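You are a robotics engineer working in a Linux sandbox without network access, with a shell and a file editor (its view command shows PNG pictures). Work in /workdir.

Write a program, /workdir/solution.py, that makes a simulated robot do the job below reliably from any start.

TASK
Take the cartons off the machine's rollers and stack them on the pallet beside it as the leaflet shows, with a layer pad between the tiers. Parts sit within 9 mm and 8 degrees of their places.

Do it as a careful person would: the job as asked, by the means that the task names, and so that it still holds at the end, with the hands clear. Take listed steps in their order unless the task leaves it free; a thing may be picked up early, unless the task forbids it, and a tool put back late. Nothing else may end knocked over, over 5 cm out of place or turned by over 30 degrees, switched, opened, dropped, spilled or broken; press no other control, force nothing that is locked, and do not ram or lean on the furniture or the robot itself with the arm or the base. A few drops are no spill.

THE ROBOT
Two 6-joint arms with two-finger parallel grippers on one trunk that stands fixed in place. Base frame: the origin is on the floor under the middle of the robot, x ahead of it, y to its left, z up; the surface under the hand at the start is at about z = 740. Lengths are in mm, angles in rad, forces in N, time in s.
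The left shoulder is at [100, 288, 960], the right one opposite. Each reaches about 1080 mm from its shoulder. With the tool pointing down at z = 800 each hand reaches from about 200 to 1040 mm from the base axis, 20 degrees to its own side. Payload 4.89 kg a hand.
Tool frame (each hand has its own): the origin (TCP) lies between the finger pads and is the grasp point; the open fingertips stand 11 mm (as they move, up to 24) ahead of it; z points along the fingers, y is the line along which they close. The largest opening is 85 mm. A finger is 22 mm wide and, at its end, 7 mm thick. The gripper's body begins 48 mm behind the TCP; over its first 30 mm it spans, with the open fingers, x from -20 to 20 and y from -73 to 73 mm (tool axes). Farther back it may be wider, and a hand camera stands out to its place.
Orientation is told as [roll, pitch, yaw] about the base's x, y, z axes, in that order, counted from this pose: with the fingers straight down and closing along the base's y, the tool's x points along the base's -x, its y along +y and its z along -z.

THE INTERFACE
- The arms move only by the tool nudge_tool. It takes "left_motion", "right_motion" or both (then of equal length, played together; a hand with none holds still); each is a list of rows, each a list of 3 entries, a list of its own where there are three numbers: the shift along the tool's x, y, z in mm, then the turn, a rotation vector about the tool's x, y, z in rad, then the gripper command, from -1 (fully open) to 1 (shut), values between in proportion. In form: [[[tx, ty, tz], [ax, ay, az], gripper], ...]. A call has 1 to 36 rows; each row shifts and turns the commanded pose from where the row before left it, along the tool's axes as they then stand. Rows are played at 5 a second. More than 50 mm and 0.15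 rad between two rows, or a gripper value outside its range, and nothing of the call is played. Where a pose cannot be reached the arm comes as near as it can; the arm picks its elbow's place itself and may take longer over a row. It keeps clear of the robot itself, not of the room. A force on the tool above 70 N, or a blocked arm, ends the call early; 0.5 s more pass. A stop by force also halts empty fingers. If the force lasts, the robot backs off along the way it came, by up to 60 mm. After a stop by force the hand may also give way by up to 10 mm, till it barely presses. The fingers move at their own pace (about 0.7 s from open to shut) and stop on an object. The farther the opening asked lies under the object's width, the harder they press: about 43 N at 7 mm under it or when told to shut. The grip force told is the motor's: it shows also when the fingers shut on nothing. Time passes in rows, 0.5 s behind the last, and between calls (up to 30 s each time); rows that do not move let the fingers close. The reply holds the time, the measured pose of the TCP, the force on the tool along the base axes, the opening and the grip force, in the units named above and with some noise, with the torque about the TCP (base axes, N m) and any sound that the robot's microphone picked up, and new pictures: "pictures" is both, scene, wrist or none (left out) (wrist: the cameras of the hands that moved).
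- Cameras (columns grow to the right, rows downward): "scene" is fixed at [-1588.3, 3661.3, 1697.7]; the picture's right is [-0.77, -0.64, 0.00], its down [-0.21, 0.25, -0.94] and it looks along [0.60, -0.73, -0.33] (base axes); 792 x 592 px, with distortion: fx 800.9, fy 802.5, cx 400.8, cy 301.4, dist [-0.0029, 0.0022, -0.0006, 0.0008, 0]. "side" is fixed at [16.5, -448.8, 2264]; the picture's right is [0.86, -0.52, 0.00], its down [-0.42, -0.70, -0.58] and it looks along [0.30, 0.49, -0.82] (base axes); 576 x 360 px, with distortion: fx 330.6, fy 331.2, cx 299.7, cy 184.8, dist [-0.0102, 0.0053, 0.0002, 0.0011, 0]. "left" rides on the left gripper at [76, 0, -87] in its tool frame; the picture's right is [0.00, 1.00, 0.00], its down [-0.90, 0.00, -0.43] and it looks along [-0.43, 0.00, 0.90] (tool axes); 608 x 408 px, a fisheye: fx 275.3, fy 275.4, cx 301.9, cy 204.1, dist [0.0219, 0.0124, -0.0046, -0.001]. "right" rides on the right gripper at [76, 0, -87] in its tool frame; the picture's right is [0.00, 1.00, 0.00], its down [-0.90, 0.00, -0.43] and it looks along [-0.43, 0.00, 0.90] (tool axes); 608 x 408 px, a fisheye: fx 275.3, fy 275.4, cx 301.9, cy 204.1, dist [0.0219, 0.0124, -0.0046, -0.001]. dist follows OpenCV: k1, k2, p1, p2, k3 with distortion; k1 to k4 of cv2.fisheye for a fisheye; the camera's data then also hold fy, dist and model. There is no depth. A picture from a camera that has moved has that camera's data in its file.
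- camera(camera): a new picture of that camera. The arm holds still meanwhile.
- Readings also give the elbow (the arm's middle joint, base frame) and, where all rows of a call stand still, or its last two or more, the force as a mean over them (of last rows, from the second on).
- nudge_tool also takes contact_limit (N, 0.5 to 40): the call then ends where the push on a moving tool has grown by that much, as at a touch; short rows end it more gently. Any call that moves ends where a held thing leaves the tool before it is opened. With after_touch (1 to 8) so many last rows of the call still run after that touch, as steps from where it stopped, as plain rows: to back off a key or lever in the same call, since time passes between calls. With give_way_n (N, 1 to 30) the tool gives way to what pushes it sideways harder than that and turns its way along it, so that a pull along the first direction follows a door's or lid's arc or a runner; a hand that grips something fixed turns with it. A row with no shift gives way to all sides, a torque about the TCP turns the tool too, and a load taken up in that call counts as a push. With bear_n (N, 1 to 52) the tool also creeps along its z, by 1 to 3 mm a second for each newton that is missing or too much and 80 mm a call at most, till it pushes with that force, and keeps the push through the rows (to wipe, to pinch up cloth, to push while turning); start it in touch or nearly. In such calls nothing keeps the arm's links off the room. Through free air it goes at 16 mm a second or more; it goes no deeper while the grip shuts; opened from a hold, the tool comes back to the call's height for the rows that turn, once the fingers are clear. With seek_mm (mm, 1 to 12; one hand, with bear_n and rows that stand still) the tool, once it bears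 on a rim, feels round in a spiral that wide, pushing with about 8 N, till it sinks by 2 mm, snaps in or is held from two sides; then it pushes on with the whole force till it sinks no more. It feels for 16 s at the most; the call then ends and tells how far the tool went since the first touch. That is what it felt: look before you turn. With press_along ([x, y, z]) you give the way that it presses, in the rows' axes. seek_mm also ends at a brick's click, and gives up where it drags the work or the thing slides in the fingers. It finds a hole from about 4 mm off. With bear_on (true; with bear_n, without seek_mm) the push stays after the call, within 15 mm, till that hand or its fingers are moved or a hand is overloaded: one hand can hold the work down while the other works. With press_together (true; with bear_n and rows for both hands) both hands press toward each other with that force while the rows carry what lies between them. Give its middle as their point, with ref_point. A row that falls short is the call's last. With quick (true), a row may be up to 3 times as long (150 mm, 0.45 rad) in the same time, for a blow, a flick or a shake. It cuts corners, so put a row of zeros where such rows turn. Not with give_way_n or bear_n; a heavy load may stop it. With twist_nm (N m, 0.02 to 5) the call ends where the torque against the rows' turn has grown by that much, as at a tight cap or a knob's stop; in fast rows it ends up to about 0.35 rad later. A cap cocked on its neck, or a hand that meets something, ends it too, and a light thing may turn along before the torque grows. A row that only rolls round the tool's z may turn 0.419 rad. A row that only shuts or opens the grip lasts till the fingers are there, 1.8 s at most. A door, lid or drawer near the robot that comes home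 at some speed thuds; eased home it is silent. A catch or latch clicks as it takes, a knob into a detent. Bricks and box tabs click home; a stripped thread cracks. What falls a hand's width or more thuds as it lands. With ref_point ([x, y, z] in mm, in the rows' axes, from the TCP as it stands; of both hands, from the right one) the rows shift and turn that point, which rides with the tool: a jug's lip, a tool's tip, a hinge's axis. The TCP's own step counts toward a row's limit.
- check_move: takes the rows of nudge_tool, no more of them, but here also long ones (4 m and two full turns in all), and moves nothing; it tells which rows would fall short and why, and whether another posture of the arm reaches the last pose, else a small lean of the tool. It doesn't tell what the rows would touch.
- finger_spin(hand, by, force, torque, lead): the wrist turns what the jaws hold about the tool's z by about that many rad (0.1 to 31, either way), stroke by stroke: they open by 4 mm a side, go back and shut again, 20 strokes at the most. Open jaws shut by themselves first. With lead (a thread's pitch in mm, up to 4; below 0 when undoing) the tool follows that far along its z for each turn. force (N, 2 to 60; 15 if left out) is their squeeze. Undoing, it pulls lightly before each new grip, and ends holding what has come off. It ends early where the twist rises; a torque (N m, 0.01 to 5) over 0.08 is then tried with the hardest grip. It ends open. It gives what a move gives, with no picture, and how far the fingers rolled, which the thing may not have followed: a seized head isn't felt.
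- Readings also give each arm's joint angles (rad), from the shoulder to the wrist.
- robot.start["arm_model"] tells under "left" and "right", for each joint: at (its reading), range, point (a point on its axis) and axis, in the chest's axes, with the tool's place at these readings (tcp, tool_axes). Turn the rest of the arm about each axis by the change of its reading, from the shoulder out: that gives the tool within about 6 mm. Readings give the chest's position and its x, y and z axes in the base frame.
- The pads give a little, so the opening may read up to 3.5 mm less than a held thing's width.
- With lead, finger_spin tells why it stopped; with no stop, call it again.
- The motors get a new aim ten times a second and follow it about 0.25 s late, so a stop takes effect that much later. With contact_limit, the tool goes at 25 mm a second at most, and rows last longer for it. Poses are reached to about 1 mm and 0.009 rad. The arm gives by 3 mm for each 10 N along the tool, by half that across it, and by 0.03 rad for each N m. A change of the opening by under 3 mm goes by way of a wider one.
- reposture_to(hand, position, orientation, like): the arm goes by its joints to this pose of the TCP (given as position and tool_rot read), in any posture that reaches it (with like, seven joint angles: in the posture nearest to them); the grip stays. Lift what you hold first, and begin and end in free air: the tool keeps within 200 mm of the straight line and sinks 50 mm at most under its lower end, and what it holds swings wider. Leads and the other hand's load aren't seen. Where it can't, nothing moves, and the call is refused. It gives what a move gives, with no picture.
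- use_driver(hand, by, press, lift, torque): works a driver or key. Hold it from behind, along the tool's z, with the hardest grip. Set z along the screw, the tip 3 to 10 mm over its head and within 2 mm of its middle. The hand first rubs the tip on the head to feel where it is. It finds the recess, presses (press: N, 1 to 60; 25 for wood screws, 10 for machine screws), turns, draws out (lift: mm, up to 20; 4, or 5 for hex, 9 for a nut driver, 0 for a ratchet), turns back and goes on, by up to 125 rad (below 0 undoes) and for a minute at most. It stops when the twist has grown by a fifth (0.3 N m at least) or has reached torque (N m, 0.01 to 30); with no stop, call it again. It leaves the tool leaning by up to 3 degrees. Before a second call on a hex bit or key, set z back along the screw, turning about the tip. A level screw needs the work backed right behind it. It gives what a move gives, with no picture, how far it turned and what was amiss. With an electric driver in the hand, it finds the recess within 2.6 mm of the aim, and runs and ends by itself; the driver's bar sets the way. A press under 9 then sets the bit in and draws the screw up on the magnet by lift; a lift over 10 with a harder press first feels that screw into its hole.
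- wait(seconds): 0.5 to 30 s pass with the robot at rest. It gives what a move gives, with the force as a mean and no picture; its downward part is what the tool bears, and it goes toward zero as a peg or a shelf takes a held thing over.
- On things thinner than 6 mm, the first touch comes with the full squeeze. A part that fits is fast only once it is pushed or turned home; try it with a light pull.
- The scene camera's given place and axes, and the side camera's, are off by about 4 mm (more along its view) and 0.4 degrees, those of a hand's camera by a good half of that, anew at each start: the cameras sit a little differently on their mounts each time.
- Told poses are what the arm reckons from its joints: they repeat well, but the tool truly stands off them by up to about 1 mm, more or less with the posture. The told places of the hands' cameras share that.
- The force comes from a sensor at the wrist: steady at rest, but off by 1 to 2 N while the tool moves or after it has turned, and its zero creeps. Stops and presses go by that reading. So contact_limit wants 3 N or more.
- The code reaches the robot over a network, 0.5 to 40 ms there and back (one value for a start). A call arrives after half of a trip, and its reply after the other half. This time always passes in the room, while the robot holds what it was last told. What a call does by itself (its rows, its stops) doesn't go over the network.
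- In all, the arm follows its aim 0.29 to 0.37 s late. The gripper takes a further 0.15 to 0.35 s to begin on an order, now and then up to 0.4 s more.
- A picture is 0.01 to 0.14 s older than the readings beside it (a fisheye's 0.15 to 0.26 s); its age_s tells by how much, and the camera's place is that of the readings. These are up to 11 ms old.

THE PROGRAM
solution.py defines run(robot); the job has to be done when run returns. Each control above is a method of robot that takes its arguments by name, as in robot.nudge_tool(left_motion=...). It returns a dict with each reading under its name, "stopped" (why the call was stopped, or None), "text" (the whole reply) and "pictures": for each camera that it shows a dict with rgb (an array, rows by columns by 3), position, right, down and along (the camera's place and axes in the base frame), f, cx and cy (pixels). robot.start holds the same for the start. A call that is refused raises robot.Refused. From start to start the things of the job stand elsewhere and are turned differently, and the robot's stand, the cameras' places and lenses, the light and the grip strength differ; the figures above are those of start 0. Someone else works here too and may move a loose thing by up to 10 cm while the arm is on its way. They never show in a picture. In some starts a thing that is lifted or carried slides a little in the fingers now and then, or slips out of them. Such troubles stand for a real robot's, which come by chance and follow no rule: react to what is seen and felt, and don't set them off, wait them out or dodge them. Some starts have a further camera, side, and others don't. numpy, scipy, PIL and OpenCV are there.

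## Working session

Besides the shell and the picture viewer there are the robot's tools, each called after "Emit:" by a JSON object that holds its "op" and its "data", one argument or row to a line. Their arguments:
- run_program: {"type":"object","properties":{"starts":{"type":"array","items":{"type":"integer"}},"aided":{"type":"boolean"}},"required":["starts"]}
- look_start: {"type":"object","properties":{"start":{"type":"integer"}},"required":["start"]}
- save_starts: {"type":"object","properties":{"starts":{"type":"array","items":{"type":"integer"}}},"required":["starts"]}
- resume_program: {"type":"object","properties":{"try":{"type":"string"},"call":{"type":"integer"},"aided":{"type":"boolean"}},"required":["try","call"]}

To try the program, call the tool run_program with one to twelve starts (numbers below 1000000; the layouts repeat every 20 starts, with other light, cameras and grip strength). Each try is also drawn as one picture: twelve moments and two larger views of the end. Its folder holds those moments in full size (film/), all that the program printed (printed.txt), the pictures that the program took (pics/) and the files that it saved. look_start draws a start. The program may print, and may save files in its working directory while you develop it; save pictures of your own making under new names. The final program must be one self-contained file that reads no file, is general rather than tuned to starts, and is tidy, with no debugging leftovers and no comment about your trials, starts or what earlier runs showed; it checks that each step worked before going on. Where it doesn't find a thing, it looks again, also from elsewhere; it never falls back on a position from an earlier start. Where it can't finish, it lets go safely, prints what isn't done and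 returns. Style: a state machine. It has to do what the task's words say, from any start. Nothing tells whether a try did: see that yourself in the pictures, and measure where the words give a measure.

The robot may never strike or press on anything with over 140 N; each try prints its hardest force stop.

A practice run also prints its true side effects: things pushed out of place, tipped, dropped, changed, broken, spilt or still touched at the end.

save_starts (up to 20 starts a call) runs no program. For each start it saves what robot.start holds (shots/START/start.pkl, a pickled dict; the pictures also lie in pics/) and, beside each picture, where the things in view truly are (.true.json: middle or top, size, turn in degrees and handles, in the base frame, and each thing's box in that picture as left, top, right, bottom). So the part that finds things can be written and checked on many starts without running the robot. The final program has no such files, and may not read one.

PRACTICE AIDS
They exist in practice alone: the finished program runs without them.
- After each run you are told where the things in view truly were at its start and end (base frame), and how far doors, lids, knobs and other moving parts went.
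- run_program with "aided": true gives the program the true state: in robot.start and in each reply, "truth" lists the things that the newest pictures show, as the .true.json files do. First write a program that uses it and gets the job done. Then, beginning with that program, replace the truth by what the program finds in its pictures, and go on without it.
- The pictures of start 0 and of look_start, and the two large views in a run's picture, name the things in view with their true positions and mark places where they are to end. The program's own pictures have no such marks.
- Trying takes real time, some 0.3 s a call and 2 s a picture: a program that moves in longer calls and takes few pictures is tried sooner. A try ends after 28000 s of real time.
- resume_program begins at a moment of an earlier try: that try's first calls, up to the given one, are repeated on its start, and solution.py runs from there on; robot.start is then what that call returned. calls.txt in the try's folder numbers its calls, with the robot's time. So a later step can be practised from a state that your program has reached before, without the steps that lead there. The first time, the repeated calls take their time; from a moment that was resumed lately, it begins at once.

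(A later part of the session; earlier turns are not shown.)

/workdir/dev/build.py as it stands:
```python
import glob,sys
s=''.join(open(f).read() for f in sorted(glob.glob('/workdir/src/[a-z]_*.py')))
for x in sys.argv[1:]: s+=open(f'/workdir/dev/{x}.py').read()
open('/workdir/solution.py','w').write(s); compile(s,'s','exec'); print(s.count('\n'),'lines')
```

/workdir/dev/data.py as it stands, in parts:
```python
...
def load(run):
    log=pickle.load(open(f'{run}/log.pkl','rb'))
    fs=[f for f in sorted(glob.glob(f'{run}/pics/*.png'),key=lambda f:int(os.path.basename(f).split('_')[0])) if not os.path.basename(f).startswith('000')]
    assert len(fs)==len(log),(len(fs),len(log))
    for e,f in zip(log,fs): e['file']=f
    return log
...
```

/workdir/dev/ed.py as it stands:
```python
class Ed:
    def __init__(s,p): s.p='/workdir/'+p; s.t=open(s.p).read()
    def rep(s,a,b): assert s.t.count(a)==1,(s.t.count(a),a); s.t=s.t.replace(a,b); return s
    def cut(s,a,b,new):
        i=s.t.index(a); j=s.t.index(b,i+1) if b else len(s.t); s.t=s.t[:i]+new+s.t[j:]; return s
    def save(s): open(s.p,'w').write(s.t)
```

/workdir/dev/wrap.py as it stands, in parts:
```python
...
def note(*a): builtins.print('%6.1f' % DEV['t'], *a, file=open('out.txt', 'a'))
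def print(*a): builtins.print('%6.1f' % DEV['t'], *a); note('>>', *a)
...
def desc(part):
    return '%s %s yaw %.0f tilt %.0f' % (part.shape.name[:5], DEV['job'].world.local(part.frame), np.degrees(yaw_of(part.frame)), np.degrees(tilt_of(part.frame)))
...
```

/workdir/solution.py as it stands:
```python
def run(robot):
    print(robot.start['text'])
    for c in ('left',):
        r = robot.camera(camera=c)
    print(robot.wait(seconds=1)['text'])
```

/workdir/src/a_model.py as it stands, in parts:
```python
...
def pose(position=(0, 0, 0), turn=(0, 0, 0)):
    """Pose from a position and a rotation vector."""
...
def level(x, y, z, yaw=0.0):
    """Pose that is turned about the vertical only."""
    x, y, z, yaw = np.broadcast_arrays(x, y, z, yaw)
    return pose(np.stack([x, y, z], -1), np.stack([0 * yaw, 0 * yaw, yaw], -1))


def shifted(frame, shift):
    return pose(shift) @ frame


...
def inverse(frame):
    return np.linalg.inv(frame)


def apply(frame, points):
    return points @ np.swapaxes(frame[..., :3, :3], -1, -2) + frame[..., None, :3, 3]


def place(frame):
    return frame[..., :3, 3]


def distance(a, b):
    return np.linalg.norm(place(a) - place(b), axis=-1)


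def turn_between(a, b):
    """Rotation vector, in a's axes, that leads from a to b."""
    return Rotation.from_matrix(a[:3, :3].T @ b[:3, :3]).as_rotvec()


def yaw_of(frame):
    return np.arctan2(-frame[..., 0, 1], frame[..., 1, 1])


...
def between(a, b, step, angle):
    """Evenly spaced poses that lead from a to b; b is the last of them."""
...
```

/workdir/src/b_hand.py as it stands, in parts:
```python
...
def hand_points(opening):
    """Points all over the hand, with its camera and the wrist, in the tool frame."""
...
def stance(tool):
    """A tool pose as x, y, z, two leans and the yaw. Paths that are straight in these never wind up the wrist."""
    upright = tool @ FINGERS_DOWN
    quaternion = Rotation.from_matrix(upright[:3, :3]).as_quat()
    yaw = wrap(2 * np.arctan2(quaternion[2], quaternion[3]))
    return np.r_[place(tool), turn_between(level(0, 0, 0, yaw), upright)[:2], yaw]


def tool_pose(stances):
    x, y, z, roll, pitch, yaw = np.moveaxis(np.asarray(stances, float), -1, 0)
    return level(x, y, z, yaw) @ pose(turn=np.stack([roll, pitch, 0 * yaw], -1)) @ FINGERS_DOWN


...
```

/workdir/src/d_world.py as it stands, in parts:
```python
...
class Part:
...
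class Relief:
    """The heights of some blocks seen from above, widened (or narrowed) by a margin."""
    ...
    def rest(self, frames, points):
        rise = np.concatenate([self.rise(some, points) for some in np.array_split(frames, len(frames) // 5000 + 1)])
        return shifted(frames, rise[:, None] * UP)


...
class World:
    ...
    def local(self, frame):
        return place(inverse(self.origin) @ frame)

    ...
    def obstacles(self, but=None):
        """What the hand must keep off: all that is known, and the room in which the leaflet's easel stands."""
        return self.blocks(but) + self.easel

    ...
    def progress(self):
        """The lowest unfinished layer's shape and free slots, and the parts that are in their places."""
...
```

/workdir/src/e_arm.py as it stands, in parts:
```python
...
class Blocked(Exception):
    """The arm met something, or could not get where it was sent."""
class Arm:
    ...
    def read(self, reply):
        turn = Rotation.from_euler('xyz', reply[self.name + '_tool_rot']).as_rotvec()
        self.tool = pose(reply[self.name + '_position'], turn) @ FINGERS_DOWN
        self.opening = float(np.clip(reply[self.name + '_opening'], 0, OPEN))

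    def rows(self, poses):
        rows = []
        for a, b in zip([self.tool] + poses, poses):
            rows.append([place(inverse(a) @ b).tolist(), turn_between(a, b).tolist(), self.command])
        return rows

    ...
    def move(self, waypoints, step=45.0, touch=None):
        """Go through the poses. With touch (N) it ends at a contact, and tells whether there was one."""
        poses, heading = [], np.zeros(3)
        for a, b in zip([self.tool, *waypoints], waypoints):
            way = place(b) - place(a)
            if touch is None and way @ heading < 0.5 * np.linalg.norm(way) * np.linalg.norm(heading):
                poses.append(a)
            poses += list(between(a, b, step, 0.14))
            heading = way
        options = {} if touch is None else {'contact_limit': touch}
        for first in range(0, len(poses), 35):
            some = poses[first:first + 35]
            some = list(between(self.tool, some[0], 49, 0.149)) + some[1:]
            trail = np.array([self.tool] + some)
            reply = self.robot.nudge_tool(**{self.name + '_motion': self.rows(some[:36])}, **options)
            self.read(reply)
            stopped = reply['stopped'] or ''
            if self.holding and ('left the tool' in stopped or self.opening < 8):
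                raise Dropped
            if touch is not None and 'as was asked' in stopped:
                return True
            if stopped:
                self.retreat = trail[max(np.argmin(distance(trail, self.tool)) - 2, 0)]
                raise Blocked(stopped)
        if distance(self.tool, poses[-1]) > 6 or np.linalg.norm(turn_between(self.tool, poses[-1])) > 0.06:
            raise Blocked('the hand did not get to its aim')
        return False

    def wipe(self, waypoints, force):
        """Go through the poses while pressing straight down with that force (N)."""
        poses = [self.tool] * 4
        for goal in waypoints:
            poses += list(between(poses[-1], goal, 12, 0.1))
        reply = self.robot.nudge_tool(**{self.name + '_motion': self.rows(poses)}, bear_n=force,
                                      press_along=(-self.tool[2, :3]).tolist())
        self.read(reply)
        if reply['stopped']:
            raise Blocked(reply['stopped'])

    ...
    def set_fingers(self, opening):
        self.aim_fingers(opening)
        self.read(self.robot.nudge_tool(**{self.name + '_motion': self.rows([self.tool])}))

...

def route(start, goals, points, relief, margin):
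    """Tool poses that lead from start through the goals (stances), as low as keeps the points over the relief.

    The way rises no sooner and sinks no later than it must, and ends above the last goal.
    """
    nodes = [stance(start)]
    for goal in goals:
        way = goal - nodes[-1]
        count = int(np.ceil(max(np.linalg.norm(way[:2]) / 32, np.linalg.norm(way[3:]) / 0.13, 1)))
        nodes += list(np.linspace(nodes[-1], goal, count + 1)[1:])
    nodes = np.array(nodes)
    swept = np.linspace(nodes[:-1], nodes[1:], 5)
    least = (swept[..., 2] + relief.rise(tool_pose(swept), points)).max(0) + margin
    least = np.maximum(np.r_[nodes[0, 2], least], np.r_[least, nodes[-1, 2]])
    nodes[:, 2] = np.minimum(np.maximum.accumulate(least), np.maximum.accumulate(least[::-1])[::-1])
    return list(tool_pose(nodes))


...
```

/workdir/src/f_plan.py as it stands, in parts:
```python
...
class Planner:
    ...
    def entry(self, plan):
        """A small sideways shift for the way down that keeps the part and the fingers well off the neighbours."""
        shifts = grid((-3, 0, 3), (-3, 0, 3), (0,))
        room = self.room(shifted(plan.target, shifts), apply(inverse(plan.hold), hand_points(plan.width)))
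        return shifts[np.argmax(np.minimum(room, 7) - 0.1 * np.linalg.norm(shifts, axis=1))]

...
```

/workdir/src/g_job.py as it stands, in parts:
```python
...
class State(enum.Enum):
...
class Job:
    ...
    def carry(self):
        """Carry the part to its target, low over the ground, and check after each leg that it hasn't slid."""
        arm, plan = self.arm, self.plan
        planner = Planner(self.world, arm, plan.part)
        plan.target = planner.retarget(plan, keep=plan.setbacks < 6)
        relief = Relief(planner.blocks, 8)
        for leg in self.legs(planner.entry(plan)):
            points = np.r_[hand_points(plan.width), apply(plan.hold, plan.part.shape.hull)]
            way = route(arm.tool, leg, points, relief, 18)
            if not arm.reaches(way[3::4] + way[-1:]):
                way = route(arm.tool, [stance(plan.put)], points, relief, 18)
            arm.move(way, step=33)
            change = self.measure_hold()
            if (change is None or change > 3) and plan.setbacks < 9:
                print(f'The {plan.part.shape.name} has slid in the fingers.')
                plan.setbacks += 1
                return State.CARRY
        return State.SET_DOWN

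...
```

View /workdir/v.png

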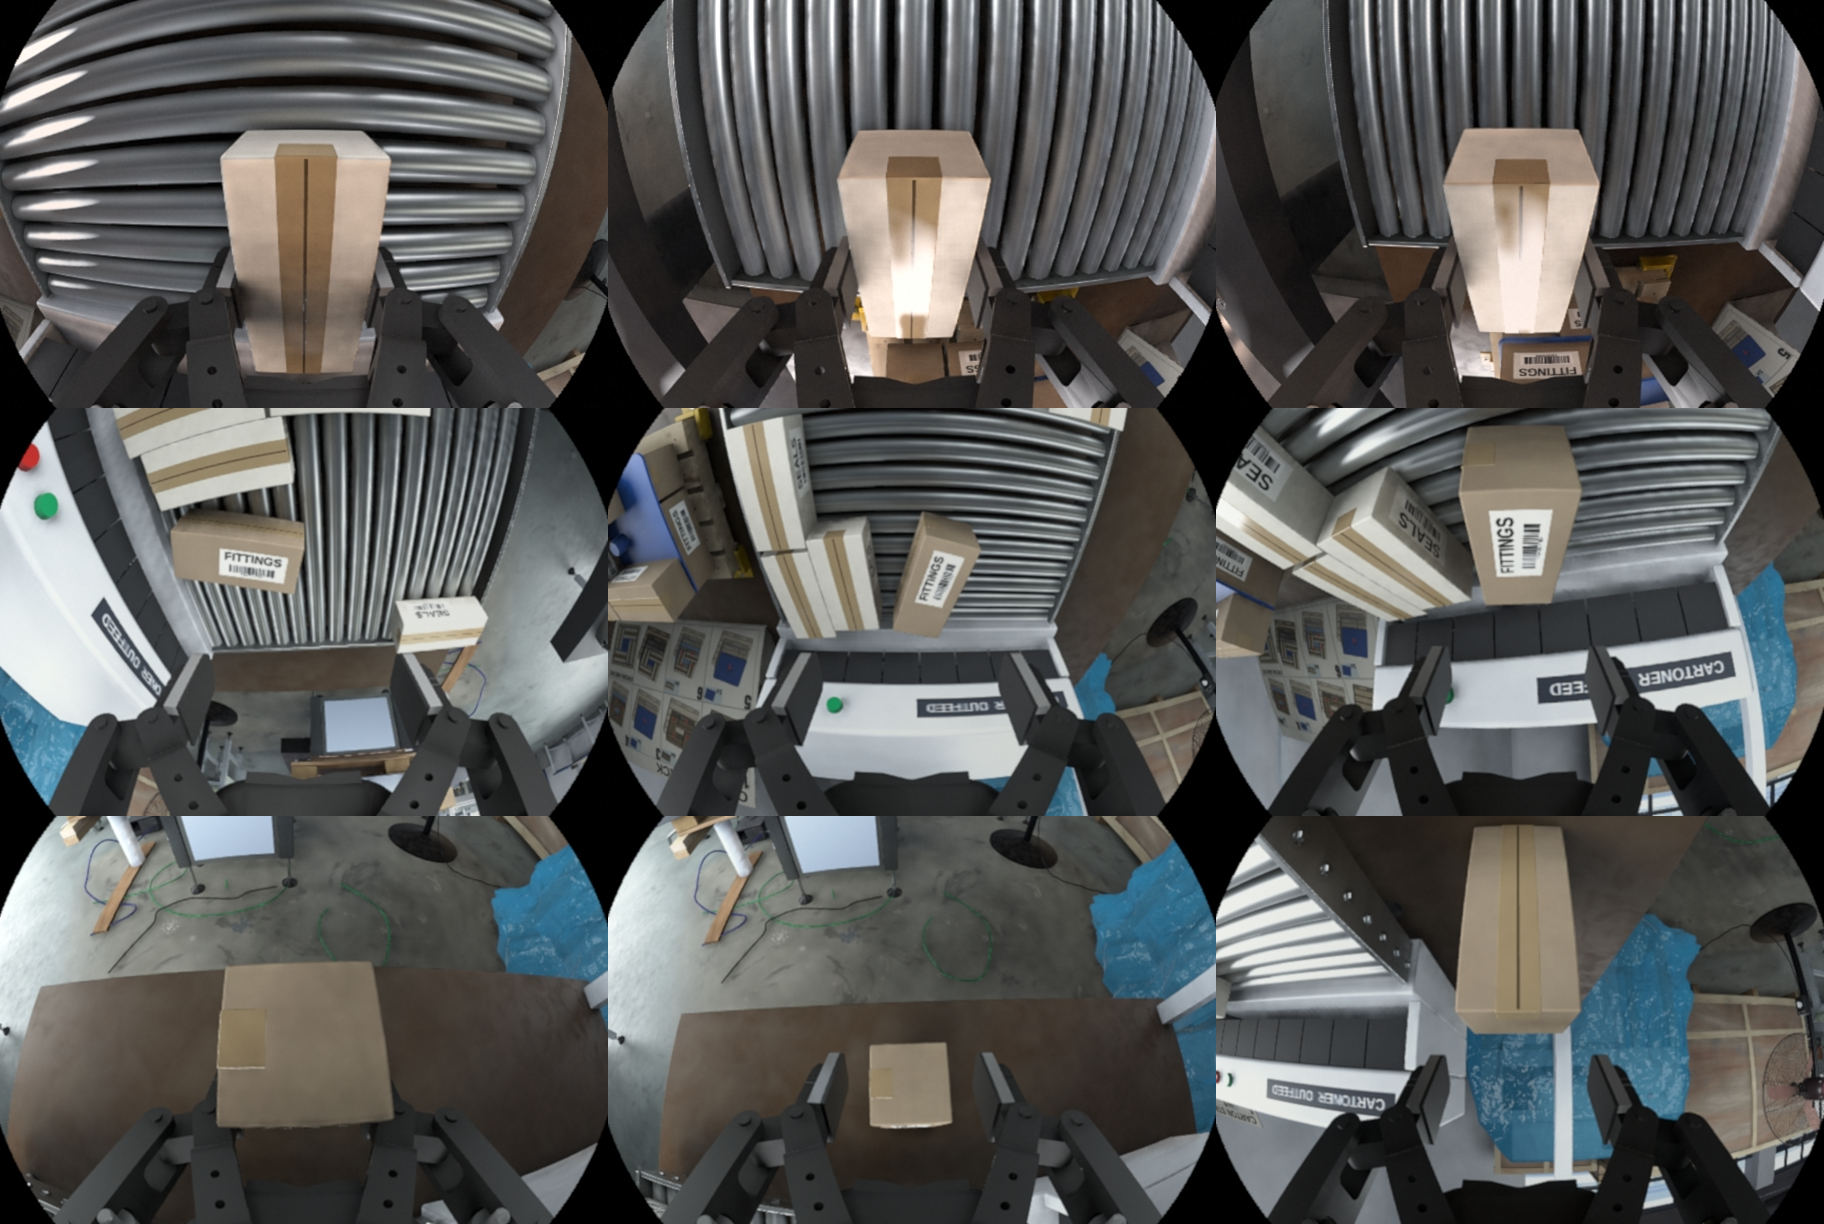

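```bash
cd /workdir && python3 - <<'EOF'
exec(open('dev/ed.py').read())
e=Ed('src/e_arm.py')
e.cut("        for first in range(0, len(poses), 35):","    def wipe(",'''        trail = np.array([self.tool] + poses)
        for first in range(0, len(poses), 35):
            some = poses[first:first + 35]
            some = list(between(self.tool, some[0], 49, 0.149)) + some[1:]
            reply = self.robot.nudge_tool(**{self.name + '_motion': self.rows(some[:36])}, **options)
            self.read(reply)
            stopped = reply['stopped'] or ''
            if self.holding and ('left the tool' in stopped or self.opening < 8):
                raise Dropped
            if touch is not None and 'as was asked' in stopped:
                return True
            if stopped or distance(self.tool, some[-1]) > 6 or np.linalg.norm(turn_between(self.tool, some[-1])) > 0.2:
                self.retreat = trail[max(np.argmin(distance(trail, self.tool)) - 2, 0)]
                raise Blocked(stopped or 'the hand did not get to its aim')
        return False

''')
e.rep("np.linalg.norm(turn_between(self.tool, some[-1])) > 0.2:","np.linalg.norm(turn_between(self.tool, some[-1])) > 0.06:")
e.rep("""        for first in range(0, len(poses), 35):
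            some = poses[first:first + 35]
            some = list(between(self.tool, some[0], 49, 0.149)) + some[1:]
            reply = self.robot.nudge_tool(**{self.name + '_motion': self.rows(some[:36])}, **options)
""","""        for first in range(0, len(poses), 34):
            some = poses[first:first + 34]
            some = list(between(self.tool, some[0], 49, 0.149)) + some[1:]
            reply = self.robot.nudge_tool(**{self.name + '_motion': self.rows(some)}, **options)
""")
e.save()
e=Ed('src/g_job.py')
e.rep("""        for leg in self.legs(planner.entry(plan)):
""","""        legs = self.legs(planner.entry(plan))
        for leg in legs:
            margin = 28 if leg is legs[-1] else 18
""")
e.rep("way = route(arm.tool, leg, points, relief, 18)","way = route(arm.tool, leg, points, relief, margin)").rep("points, relief, 18)","points, relief, margin)")
e.save()
EOF
cat > dev/drops.py <<'EOF'

# forced drops (dev only)
import os
_R = np.random.default_rng(int(time.time() * 1000) % 100000 + os.getpid())
H = np.pi / 2
SCEN = {  # pallet (x, y): {settled count: (x, y, yaw, lean)}
    (635, -32): {1: (0, 131, 0, 0), 6: (-20, 158, 0, 0), 10: (0, -128, 0, 0), 12: (-130, 0, H, 0)},
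    (535, -32): {2: (-138, 349, 0, 0), 7: (20, 131, 0, 0), 11: (128, 0, H, 0), 13: (0, 95, 0, 0)},
    (735, -32): {3: (0, 0, 0, 0.8), 4: (0, -130, 0.3, 0), 8: (0, 131, 0, 0), 12: (10, -95, 0, 0)},
    (635, -132): {0: (30, 104, 0, 0), 5: (-95, 0, H, 0), 9: (20, -60, 0.4, 0.3), 11: (-30, 131, 0, 0)},
}
DONE_DROPS = set()
def HOOK(job, st):
    if st is not State.CARRY: return None
    w, arm, plan = job.world, job.arm, job.plan
    n = len([p for p in w.progress()[2] if p is not plan.part])
    if n in DONE_DROPS or np.abs(w.local(plan.target)[:2]).max() > 100: return None
    key = min(SCEN, key=lambda k: np.linalg.norm(place(w.origin)[:2] - k))
    relief = Relief(w.obstacles(plan.part), 4); points = np.r_[hand_points(plan.width + 10), apply(plan.hold, plan.part.shape.hull)]
    if np.linalg.norm(place(w.origin)[:2] - key) < 20:
        if n not in SCEN[key]: return None
        x, y, yaw, lean = SCEN[key][n]
        opts = [level(*w.at(x, y, 700), yaw + k * np.pi) @ pose(turn=(0, lean, 0)) @ inverse(plan.hold) for k in (0, 1)]
        goal = min(opts, key=lambda t: abs(yaw_of(t) + 0.4))
    else:
        if 'random' not in DEV: DEV['random'] = set(_R.choice(14, 5, replace=False).tolist())
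        if n not in DEV['random']: return None
        legs = job.legs(np.zeros(3)); start = tool_pose(legs[0][-1]) if len(legs) > 1 else arm.tool
        way = route(start, legs[-1], points, relief, 28); goal = way[int(_R.uniform(0.25, 0.9) * len(way))]
        goal = shifted(goal @ pose(turn=(0, _R.uniform(-0.5, 0.5), 0)), (0, 0, 0))
    DONE_DROPS.add(n)
    arm.move(route(arm.tool, [stance(goal)], points, relief, 18), step=33)
    low = relief.rest(arm.tool[None], points)[0]
    if np.linalg.norm(place(w.origin)[:2] - key) < 20: arm.move([shifted(low, 3 * UP)], touch=5)
    note('FORCED DROP', n, desc(Part(plan.part.shape, arm.tool @ plan.hold)))
    arm.holding = False; arm.set_fingers(plan.width + 10); arm.holding = True
    raise Dropped
EOF
python3 dev/build.py wrap drops; python3 - <<'EOF'
import pickle,glob,json
for s in range(20):
    for f in glob.glob(f'/workdir/shots/{s}/pics/*.true.json'):
        t=json.load(open(f)); t=t if isinstance(t,list) else t.get('things',t)
        p=[x for x in t if 'pallet' in x['name']]
        if p: print(s,p[0]['centre'][:2],end='; '); break
EOF
```

```text
1801 lines
0 [685.0, -32.0]; 1 [585.0, -32.0]; 2 [685.0, -32.0]; 3 [585.0, -132.0]; 4 [735.0, -132.0]; 5 [635.0, -132.0]; 6 [585.0, -82.0]; 7 [635.0, -132.0]; 8 [685.0, -82.0]; 9 [685.0, -132.0]; 10 [635.0, -132.0]; 11 [585.0, -82.0]; 12 [585.0, 18.0]; 13 [585.0, -32.0]; 14 [735.0, -32.0]; 15 [635.0, -132.0]; 16 [685.0, -82.0]; 17 [635.0, -32.0]; 18 [585.0, -82.0]; 19 [535.0, -32.0]; 
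```

```bash
cd /workdir && ls && ls runs | tail -20 && cat dev/drops.py
```

```text
dev
leaf18.png
leaf5.png
m_left.png
m_right.png
m_side.png
pics
runs
shots
solution.py
src
start0
summ.py
summ2.py
v.png
v2.png
012_start0
012_start1
012_start2
012_start3
012_start4
012_start6
012_start7
012_start8
012_start9
013_start110
013_start111
013_start112
013_start114
014_start112
015_start115
015_start116
015_start117
015_start119
015_start132
016_start119

# forced drops (dev only)
import os
_R = np.random.default_rng(int(time.time() * 1000) % 100000 + os.getpid())
H = np.pi / 2
SCEN = {  # pallet (x, y): {settled count: (x, y, yaw, lean)}
    (635, -32): {1: (0, 131, 0, 0), 6: (-20, 158, 0, 0), 10: (0, -128, 0, 0), 12: (-130, 0, H, 0)},
    (535, -32): {2: (-138, 349, 0, 0), 7: (20, 131, 0, 0), 11: (128, 0, H, 0), 13: (0, 95, 0, 0)},
    (735, -32): {3: (0, 0, 0, 0.8), 4: (0, -130, 0.3, 0), 8: (0, 131, 0, 0), 12: (10, -95, 0, 0)},
    (635, -132): {0: (30, 104, 0, 0), 5: (-95, 0, H, 0), 9: (20, -60, 0.4, 0.3), 11: (-30, 131, 0, 0)},
}
DONE_DROPS = set()
def HOOK(job, st):
    if st is not State.CARRY: return None
    w, arm, plan = job.world, job.arm, job.plan
    n = len([p for p in w.progress()[2] if p is not plan.part])
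    if n in DONE_DROPS or np.abs(w.local(plan.target)[:2]).max() > 100: return None
    key = min(SCEN, key=lambda k: np.linalg.norm(place(w.origin)[:2] - k))
    relief = Relief(w.obstacles(plan.part), 4); points = np.r_[hand_points(plan.width + 10), apply(plan.hold, plan.part.shape.hull)]
    if np.linalg.norm(place(w.origin)[:2] - key) < 20:
        if n not in SCEN[key]: return None
        x, y, yaw, lean = SCEN[key][n]
        opts = [level(*w.at(x, y, 700), yaw + k * np.pi) @ pose(turn=(0, lean, 0)) @ inverse(plan.hold) for k in (0, 1)]
        goal = min(opts, key=lambda t: abs(yaw_of(t) + 0.4))
    else:
        if 'random' not in DEV: DEV['random'] = set(_R.choice(14, 5, replace=False).tolist())
        if n not in DEV['random']: return None
        legs = job.legs(np.zeros(3)); start = tool_pose(legs[0][-1]) if len(legs) > 1 else arm.tool
        way = route(start, legs[-1], points, relief, 28); goal = way[int(_R.uniform(0.25, 0.9) * len(way))]
        goal = shifted(goal @ pose(turn=(0, _R.uniform(-0.5, 0.5), 0)), (0, 0, 0))
    DONE_DROPS.add(n)
    arm.move(route(arm.tool, [stance(goal)], points, relief, 18), step=33)
    low = relief.rest(arm.tool[None], points)[0]
    if np.linalg.norm(place(w.origin)[:2] - key) < 20: arm.move([shifted(low, 3 * UP)], touch=5)
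    note('FORCED DROP', n, desc(Part(plan.part.shape, arm.tool @ plan.hold)))
    arm.holding = False; arm.set_fingers(plan.width + 10); arm.holding = True
    raise Dropped
```

```bash
cd /workdir && cat src/a_model.py src/b_hand.py
```

```text
"""Stack the cartons from the rollers on the pallet: three pinwheel tiers with a layer pad between.

Lengths are in mm, angles in rad. A pose is a 4 x 4 matrix; most helpers also take stacks of them.
The hand cameras find and follow every part by fitting a model of its edges to the pictures.
"""
import collections
import enum
import functools
import itertools

import cv2
import numpy as np
from scipy.spatial.transform import Rotation

RNG = np.random.default_rng(0)

# ---------------------------------------------------------------- geometry


def pose(position=(0, 0, 0), turn=(0, 0, 0)):
    """Pose from a position and a rotation vector."""
    position, turn = np.broadcast_arrays(np.asarray(position, float), np.asarray(turn, float))
    result = np.zeros(position.shape[:-1] + (4, 4))
    rotation = Rotation.from_rotvec(turn.reshape(-1, 3).copy()).as_matrix()
    result[..., :3, :3] = rotation.reshape(turn.shape + (3,))
    result[..., :3, 3] = position
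    result[..., 3, 3] = 1
    return result


def level(x, y, z, yaw=0.0):
    """Pose that is turned about the vertical only."""
    x, y, z, yaw = np.broadcast_arrays(x, y, z, yaw)
    return pose(np.stack([x, y, z], -1), np.stack([0 * yaw, 0 * yaw, yaw], -1))


def shifted(frame, shift):
    return pose(shift) @ frame


def turned(frame, turn):
    """The frame turned about its own origin by a rotation vector in base axes."""
    result = pose(turn=turn) @ frame
    result[..., :3, 3] = frame[..., :3, 3]
    return result


def inverse(frame):
    return np.linalg.inv(frame)


def apply(frame, points):
    return points @ np.swapaxes(frame[..., :3, :3], -1, -2) + frame[..., None, :3, 3]


def place(frame):
    return frame[..., :3, 3]


def distance(a, b):
    return np.linalg.norm(place(a) - place(b), axis=-1)


def turn_between(a, b):
    """Rotation vector, in a's axes, that leads from a to b."""
    return Rotation.from_matrix(a[:3, :3].T @ b[:3, :3]).as_rotvec()


def yaw_of(frame):
    return np.arctan2(-frame[..., 0, 1], frame[..., 1, 1])


def tilt_of(frame):
    return np.arccos(np.clip(frame[..., 2, 2], -1, 1))


def wrap(angle, period=2 * np.pi):
    return (angle + period / 2) % period - period / 2


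def between(a, b, step, angle):
    """Evenly spaced poses that lead from a to b; b is the last of them."""
    turn = turn_between(a, b)
    count = max(1, int(np.ceil(max(distance(a, b) / step, np.linalg.norm(turn) / angle))))
    share = np.arange(1, count + 1)[:, None] / count
    result = a @ pose(turn=share * turn)
    result[:, :3, 3] = place(a) + share * (place(b) - place(a))
    return result


def grid(*axes):
    return np.stack(np.meshgrid(*axes, indexing='ij'), -1).reshape(-1, len(axes)).astype(float)


class Box:
    """A solid block, given by two opposite corners in a frame."""

    def __init__(self, low, high, frame=np.eye(4)):
        low, high = np.asarray(low, float), np.asarray(high, float)
        self.half = np.abs(high - low) / 2
        self.frame = frame @ pose((low + high) / 2)
        self.key = self.frame.tobytes() + self.half.tobytes()

    def moved(self, frame):
        return Box(-self.half, self.half, frame @ self.frame)

    def gap(self, points):
        """Distance of each point from the block, below zero inside it."""
        excess = np.abs((points - place(self.frame)) @ self.frame[:3, :3]) - self.half
        return np.linalg.norm(np.maximum(excess, 0), axis=-1) + np.minimum(excess.max(-1), 0)

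    def hit(self, origins, directions):
        """Length of each ray up to the block, infinite where it misses."""
        origins = ((origins - place(self.frame)) @ self.frame[:3, :3]).astype(np.float32)
        directions = directions @ self.frame[:3, :3].astype(np.float32) + np.float32(1e-9)
        enter, leave = -np.inf, np.inf
        for k, half in enumerate(self.half.tolist()):
            a = (-half - origins[..., k]) / directions[..., k]
            b = (half - origins[..., k]) / directions[..., k]
            enter, leave = np.maximum(enter, np.minimum(a, b)), np.minimum(leave, np.maximum(a, b))
        return np.where((enter <= leave) & (enter > 0), enter, np.inf)

    def skin(self, spacing):
        """Points all over the block's surface."""
        points = grid(*(np.linspace(-1, 1, 1 + int(np.ceil(2 * h / spacing))) for h in self.half))
        return apply(self.frame, points[np.abs(points).max(1) == 1] * self.half)


# ---------------------------------------------------------------- the parts and the station

# Kinds of line: a border between two colours, a thin dark line, and a dark line that stops half way.
EDGE, SEAM, SEAM_END = range(3)


class Shape:
    """A kind of part: its solid blocks, and the lines and plain spots that a camera sees on it.

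    The origin is the middle of the main block, x runs along it and z is up.
    """

    def __init__(self, name, size, symmetry):
        self.name, self.half, self.symmetry = name, np.array(size) / 2, symmetry
        self.blocks = [Box(-self.half, self.half)]
        self.lines, self.spots = [], []
        self.tint = np.eye(3, dtype=np.float32)     # the colour differences that its edges are told by
        self.softness = 1.0                         # how wide such edges come out in a picture

    def add_line(self, start, end, normals, weight=1.0, kind=EDGE, piece=28):
        """A line on the faces with these normals."""
        start, end = np.array(start, float), np.array(end, float)
        count = int(np.ceil(np.linalg.norm(end - start) / piece))
        for k in range(count):
            share = (k + np.linspace(0.14, 0.86, 4))[:, None] / count
            self.lines.append((start + share * (end - start), (normals * 2)[:2], weight, kind))

    def add_spots(self, points, normal, printed=False):
        self.spots += [(point, normal, printed) for point in points]

    def finish(self):
        self.line_points, self.line_normals, self.weight, self.kind = map(np.array, zip(*self.lines))
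        self.spot_points, self.spot_normals, self.printed = map(np.array, zip(*self.spots))
        self.hull = np.concatenate([block.skin(19) for block in self.blocks])
        return self

    def samples(self):
        """The points along the lines, and the normals of the two faces at each."""
        return self.line_points.reshape(-1, 3), np.repeat(self.line_normals, 4, 0).swapaxes(0, 1)


UP = np.array([0.0, 0.0, 1.0])
TAPE, ROUNDING = 8.75, 0.45     # half the tape's width; how far within a carton's block its edges show
KNOB_RADIUS, KNOB_HEIGHT = 10.0, 19.0


def carton_shape(name, height, tape_weight):
    shape = Shape(name, (110, 50, height), np.pi)
    half, unit = shape.half, np.eye(3)
    for i, j, k in ((0, 1, 2), (1, 2, 0), (2, 0, 1)):
        for a, b in grid((-1, 1), (-1, 1)):
            middle = (half - ROUNDING) * (a * unit[j] + b * unit[k])
            shape.add_line(middle - half * unit[i], middle + half * unit[i], [a * unit[j], b * unit[k]])
    x, y, z = half
    shape.add_line((-x, 0, z), (x, 0, z), [UP], 2.0, SEAM)
    shape.add_spots(grid((-44, -15, 15, 44), (-17, 17), (z,)), UP)
    shape.add_spots(grid((-44, -15, 15, 44), (-17, 17), (-z,)), -UP)
    for side in (-1, 1):
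        shape.add_line((-x, side * TAPE, z), (x, side * TAPE, z), [UP], tape_weight)
        shape.add_line((side * (x - 6.5), 0, z), (side * (x + 5.5), 0, z), [UP], 3.0, SEAM_END)
        shape.add_line((side * x, -TAPE, z - 15), (side * x, TAPE, z - 15), [side * unit[0]], tape_weight)
        shape.add_spots(grid((side * x,), (-14, 14), (-11, 4)), side * unit[0])
        shape.add_spots(grid(side * np.array((24, 44)), (side * y,), (-10, 10)), side * unit[1])
        shape.add_spots(grid(side * np.array((-8, -30)), (side * y,), (-6, 6)), side * unit[1], True)
    return shape.finish()


def pad_shape():
    shape = Shape('pad', (170, 170, 3), np.pi / 2)
    z = shape.half[2]
    shape.tint, shape.softness = np.array([(-0.5, 0.03), (0, 0.03), (0.5, 0.03)], np.float32), 2.0
    shape.blocks.append(Box((-KNOB_RADIUS, -KNOB_RADIUS, z), (KNOB_RADIUS, KNOB_RADIUS, z + KNOB_HEIGHT)))
    for k in range(4):
        start, end = apply(level(0, 0, z, k * np.pi / 2), np.array([(85, -75, 0), (85, 75, 0)]))
        shape.add_line(start, end, [UP], piece=30)
    shape.add_spots([p for p in grid((-70, 0, 70), (-70, 0, 70), (z,)) if p[:2].any()], UP)
    shape.add_spots(grid((-35, 35), (-35, 35), (z,)), UP)
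    return shape.finish()


def pallet_shape():
    shape = Shape('pallet', (200, 200, 38), np.pi)
    z, boards = shape.half[2], 41.25 * np.arange(-2, 3)
    for x in boards:
        for side in (-1, 1):
            shape.add_line((x + side * 17.5, -100, z), (x + side * 17.5, 100, z), [UP], piece=40)
            shape.add_line((x - 17.5, side * 100, z), (x + 17.5, side * 100, z), [UP], 2.0, piece=40)
    shape.add_spots(grid(boards, (-92, -40, 40, 92), (z,)), UP)
    return shape.finish()


BROWN, WHITE = carton_shape('brown carton', 48, 0.4), carton_shape('white carton', 40, 0.8)
PAD, PALLET = pad_shape(), pallet_shape()
TABLE_Z, PALLET_Z, ROLLERS_Z = 740.0, 778.0, 792.0
WALL_Y = -670.0                 # from the pallet's middle

# ---------------------------------------------------------------- the robot's build

FINGERS_DOWN = pose(turn=(0, np.pi, 0))
OPEN = 85.0


def tip_length(opening):
    """How far the fingertips stand ahead of the TCP."""
    return np.sqrt(57.5 ** 2 - (37 - (OPEN - opening) / 2) ** 2) - 33


def gripper_blocks(opening):
    """The fingers, their links and the palm, in the tool frame."""
    y, tip = opening / 2, tip_length(opening)
    blocks = [Box((-30, -40, -95), (30, 40, -63))]
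    for s in (-1, 1):
        blocks += [Box((-11, s * y, tip - 6), (11, s * (y + 7), tip)),
                   Box((-11, s * y, tip - 38), (11, s * (y + 12), tip - 6)),
                   Box((-13, s * (y + 3), tip - 55), (13, s * (y + 30), tip - 42))]
        for width, (y0, z0), (y1, z1) in ((19, (13, -77), (y + 7, tip - 44)),
                                          (13, (63, -84), (y + 25, tip - 50))):
            frame = pose((0, s * y0, z0), (-s * np.arctan2(y1 - y0, z1 - z0), 0, 0))
            blocks.append(Box((-width, -7, -5), (width, 7, np.hypot(y1 - y0, z1 - z0) + 5), frame))
    return blocks


def hand_points(opening):
    """Points all over the hand, with its camera and the wrist, in the tool frame."""
    behind = [Box((-20, -opening / 2 - 31, -78), (20, opening / 2 + 31, -48)),
              Box((-56, -20, -123), (-35, 20, -85)), Box((40, -20, -122), (104, 20, -80))]
    angle, z = grid(np.linspace(0, 2 * np.pi, 12, endpoint=False), np.arange(-240, -80, 22)).T
    return np.concatenate([block.skin(8 if block.half[0] < 12 else 16)
                           for block in gripper_blocks(opening) + behind]
                          + [np.stack([42 * np.cos(angle), 42 * np.sin(angle), z], -1)])


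def stance(tool):
    """A tool pose as x, y, z, two leans and the yaw. Paths that are straight in these never wind up the wrist."""
    upright = tool @ FINGERS_DOWN
    quaternion = Rotation.from_matrix(upright[:3, :3]).as_quat()
    yaw = wrap(2 * np.arctan2(quaternion[2], quaternion[3]))
    return np.r_[place(tool), turn_between(level(0, 0, 0, yaw), upright)[:2], yaw]


def tool_pose(stances):
    x, y, z, roll, pitch, yaw = np.moveaxis(np.asarray(stances, float), -1, 0)
    return level(x, y, z, yaw) @ pose(turn=np.stack([roll, pitch, 0 * yaw], -1)) @ FINGERS_DOWN


def lean_of(tools):
    return np.pi - tilt_of(tools)


def posture(side, tools):
    """Whether the arm (side 1: left, -1: right) reaches these tool poses, and where its wrist joints then are."""
    base = np.array([60.0, 420.0 * side, 960.0])
    wrist = place(tools) - 242 * tools[..., :3, 2] - base
    radius = np.maximum(np.hypot(wrist[..., 0], wrist[..., 1]), 135)
    heading = np.arctan2(wrist[..., 1], wrist[..., 0]) + side * np.arcsin(134 / radius)
    normal = np.stack([-np.sin(heading), np.cos(heading), 0 * heading], -1)
    link = np.cross(tools[..., :3, 2], normal)
    link /= np.maximum(np.linalg.norm(link, axis=-1, keepdims=True), 1e-6)
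    forearm = wrist - 100 * link + 134 * side * normal
    span = np.linalg.norm(forearm, axis=-1)
    unwound = ((link * tools[..., :3, 0]).sum(-1) < np.cos(0.3)) & (np.abs(yaw_of(tools)) < 2.7)
    off_trunk = np.linalg.norm((wrist + base)[..., :2], axis=-1) > 260
    joints = np.stack([wrist, wrist - 100 * link, forearm], -2) + base
    return (span > 150) & (span < 803) & unwound & off_trunk, joints


def approach_of(tools):
    """The steepest way down along which the open fingers slide past what lies between them."""
    closing = tools[..., :3, 1]
    way = closing * closing[..., 2:] - UP
    return way / np.linalg.norm(way, axis=-1, keepdims=True)


def backed_off(tool, length):
    return shifted(tool, -np.multiply.outer(length, approach_of(tool)))
```

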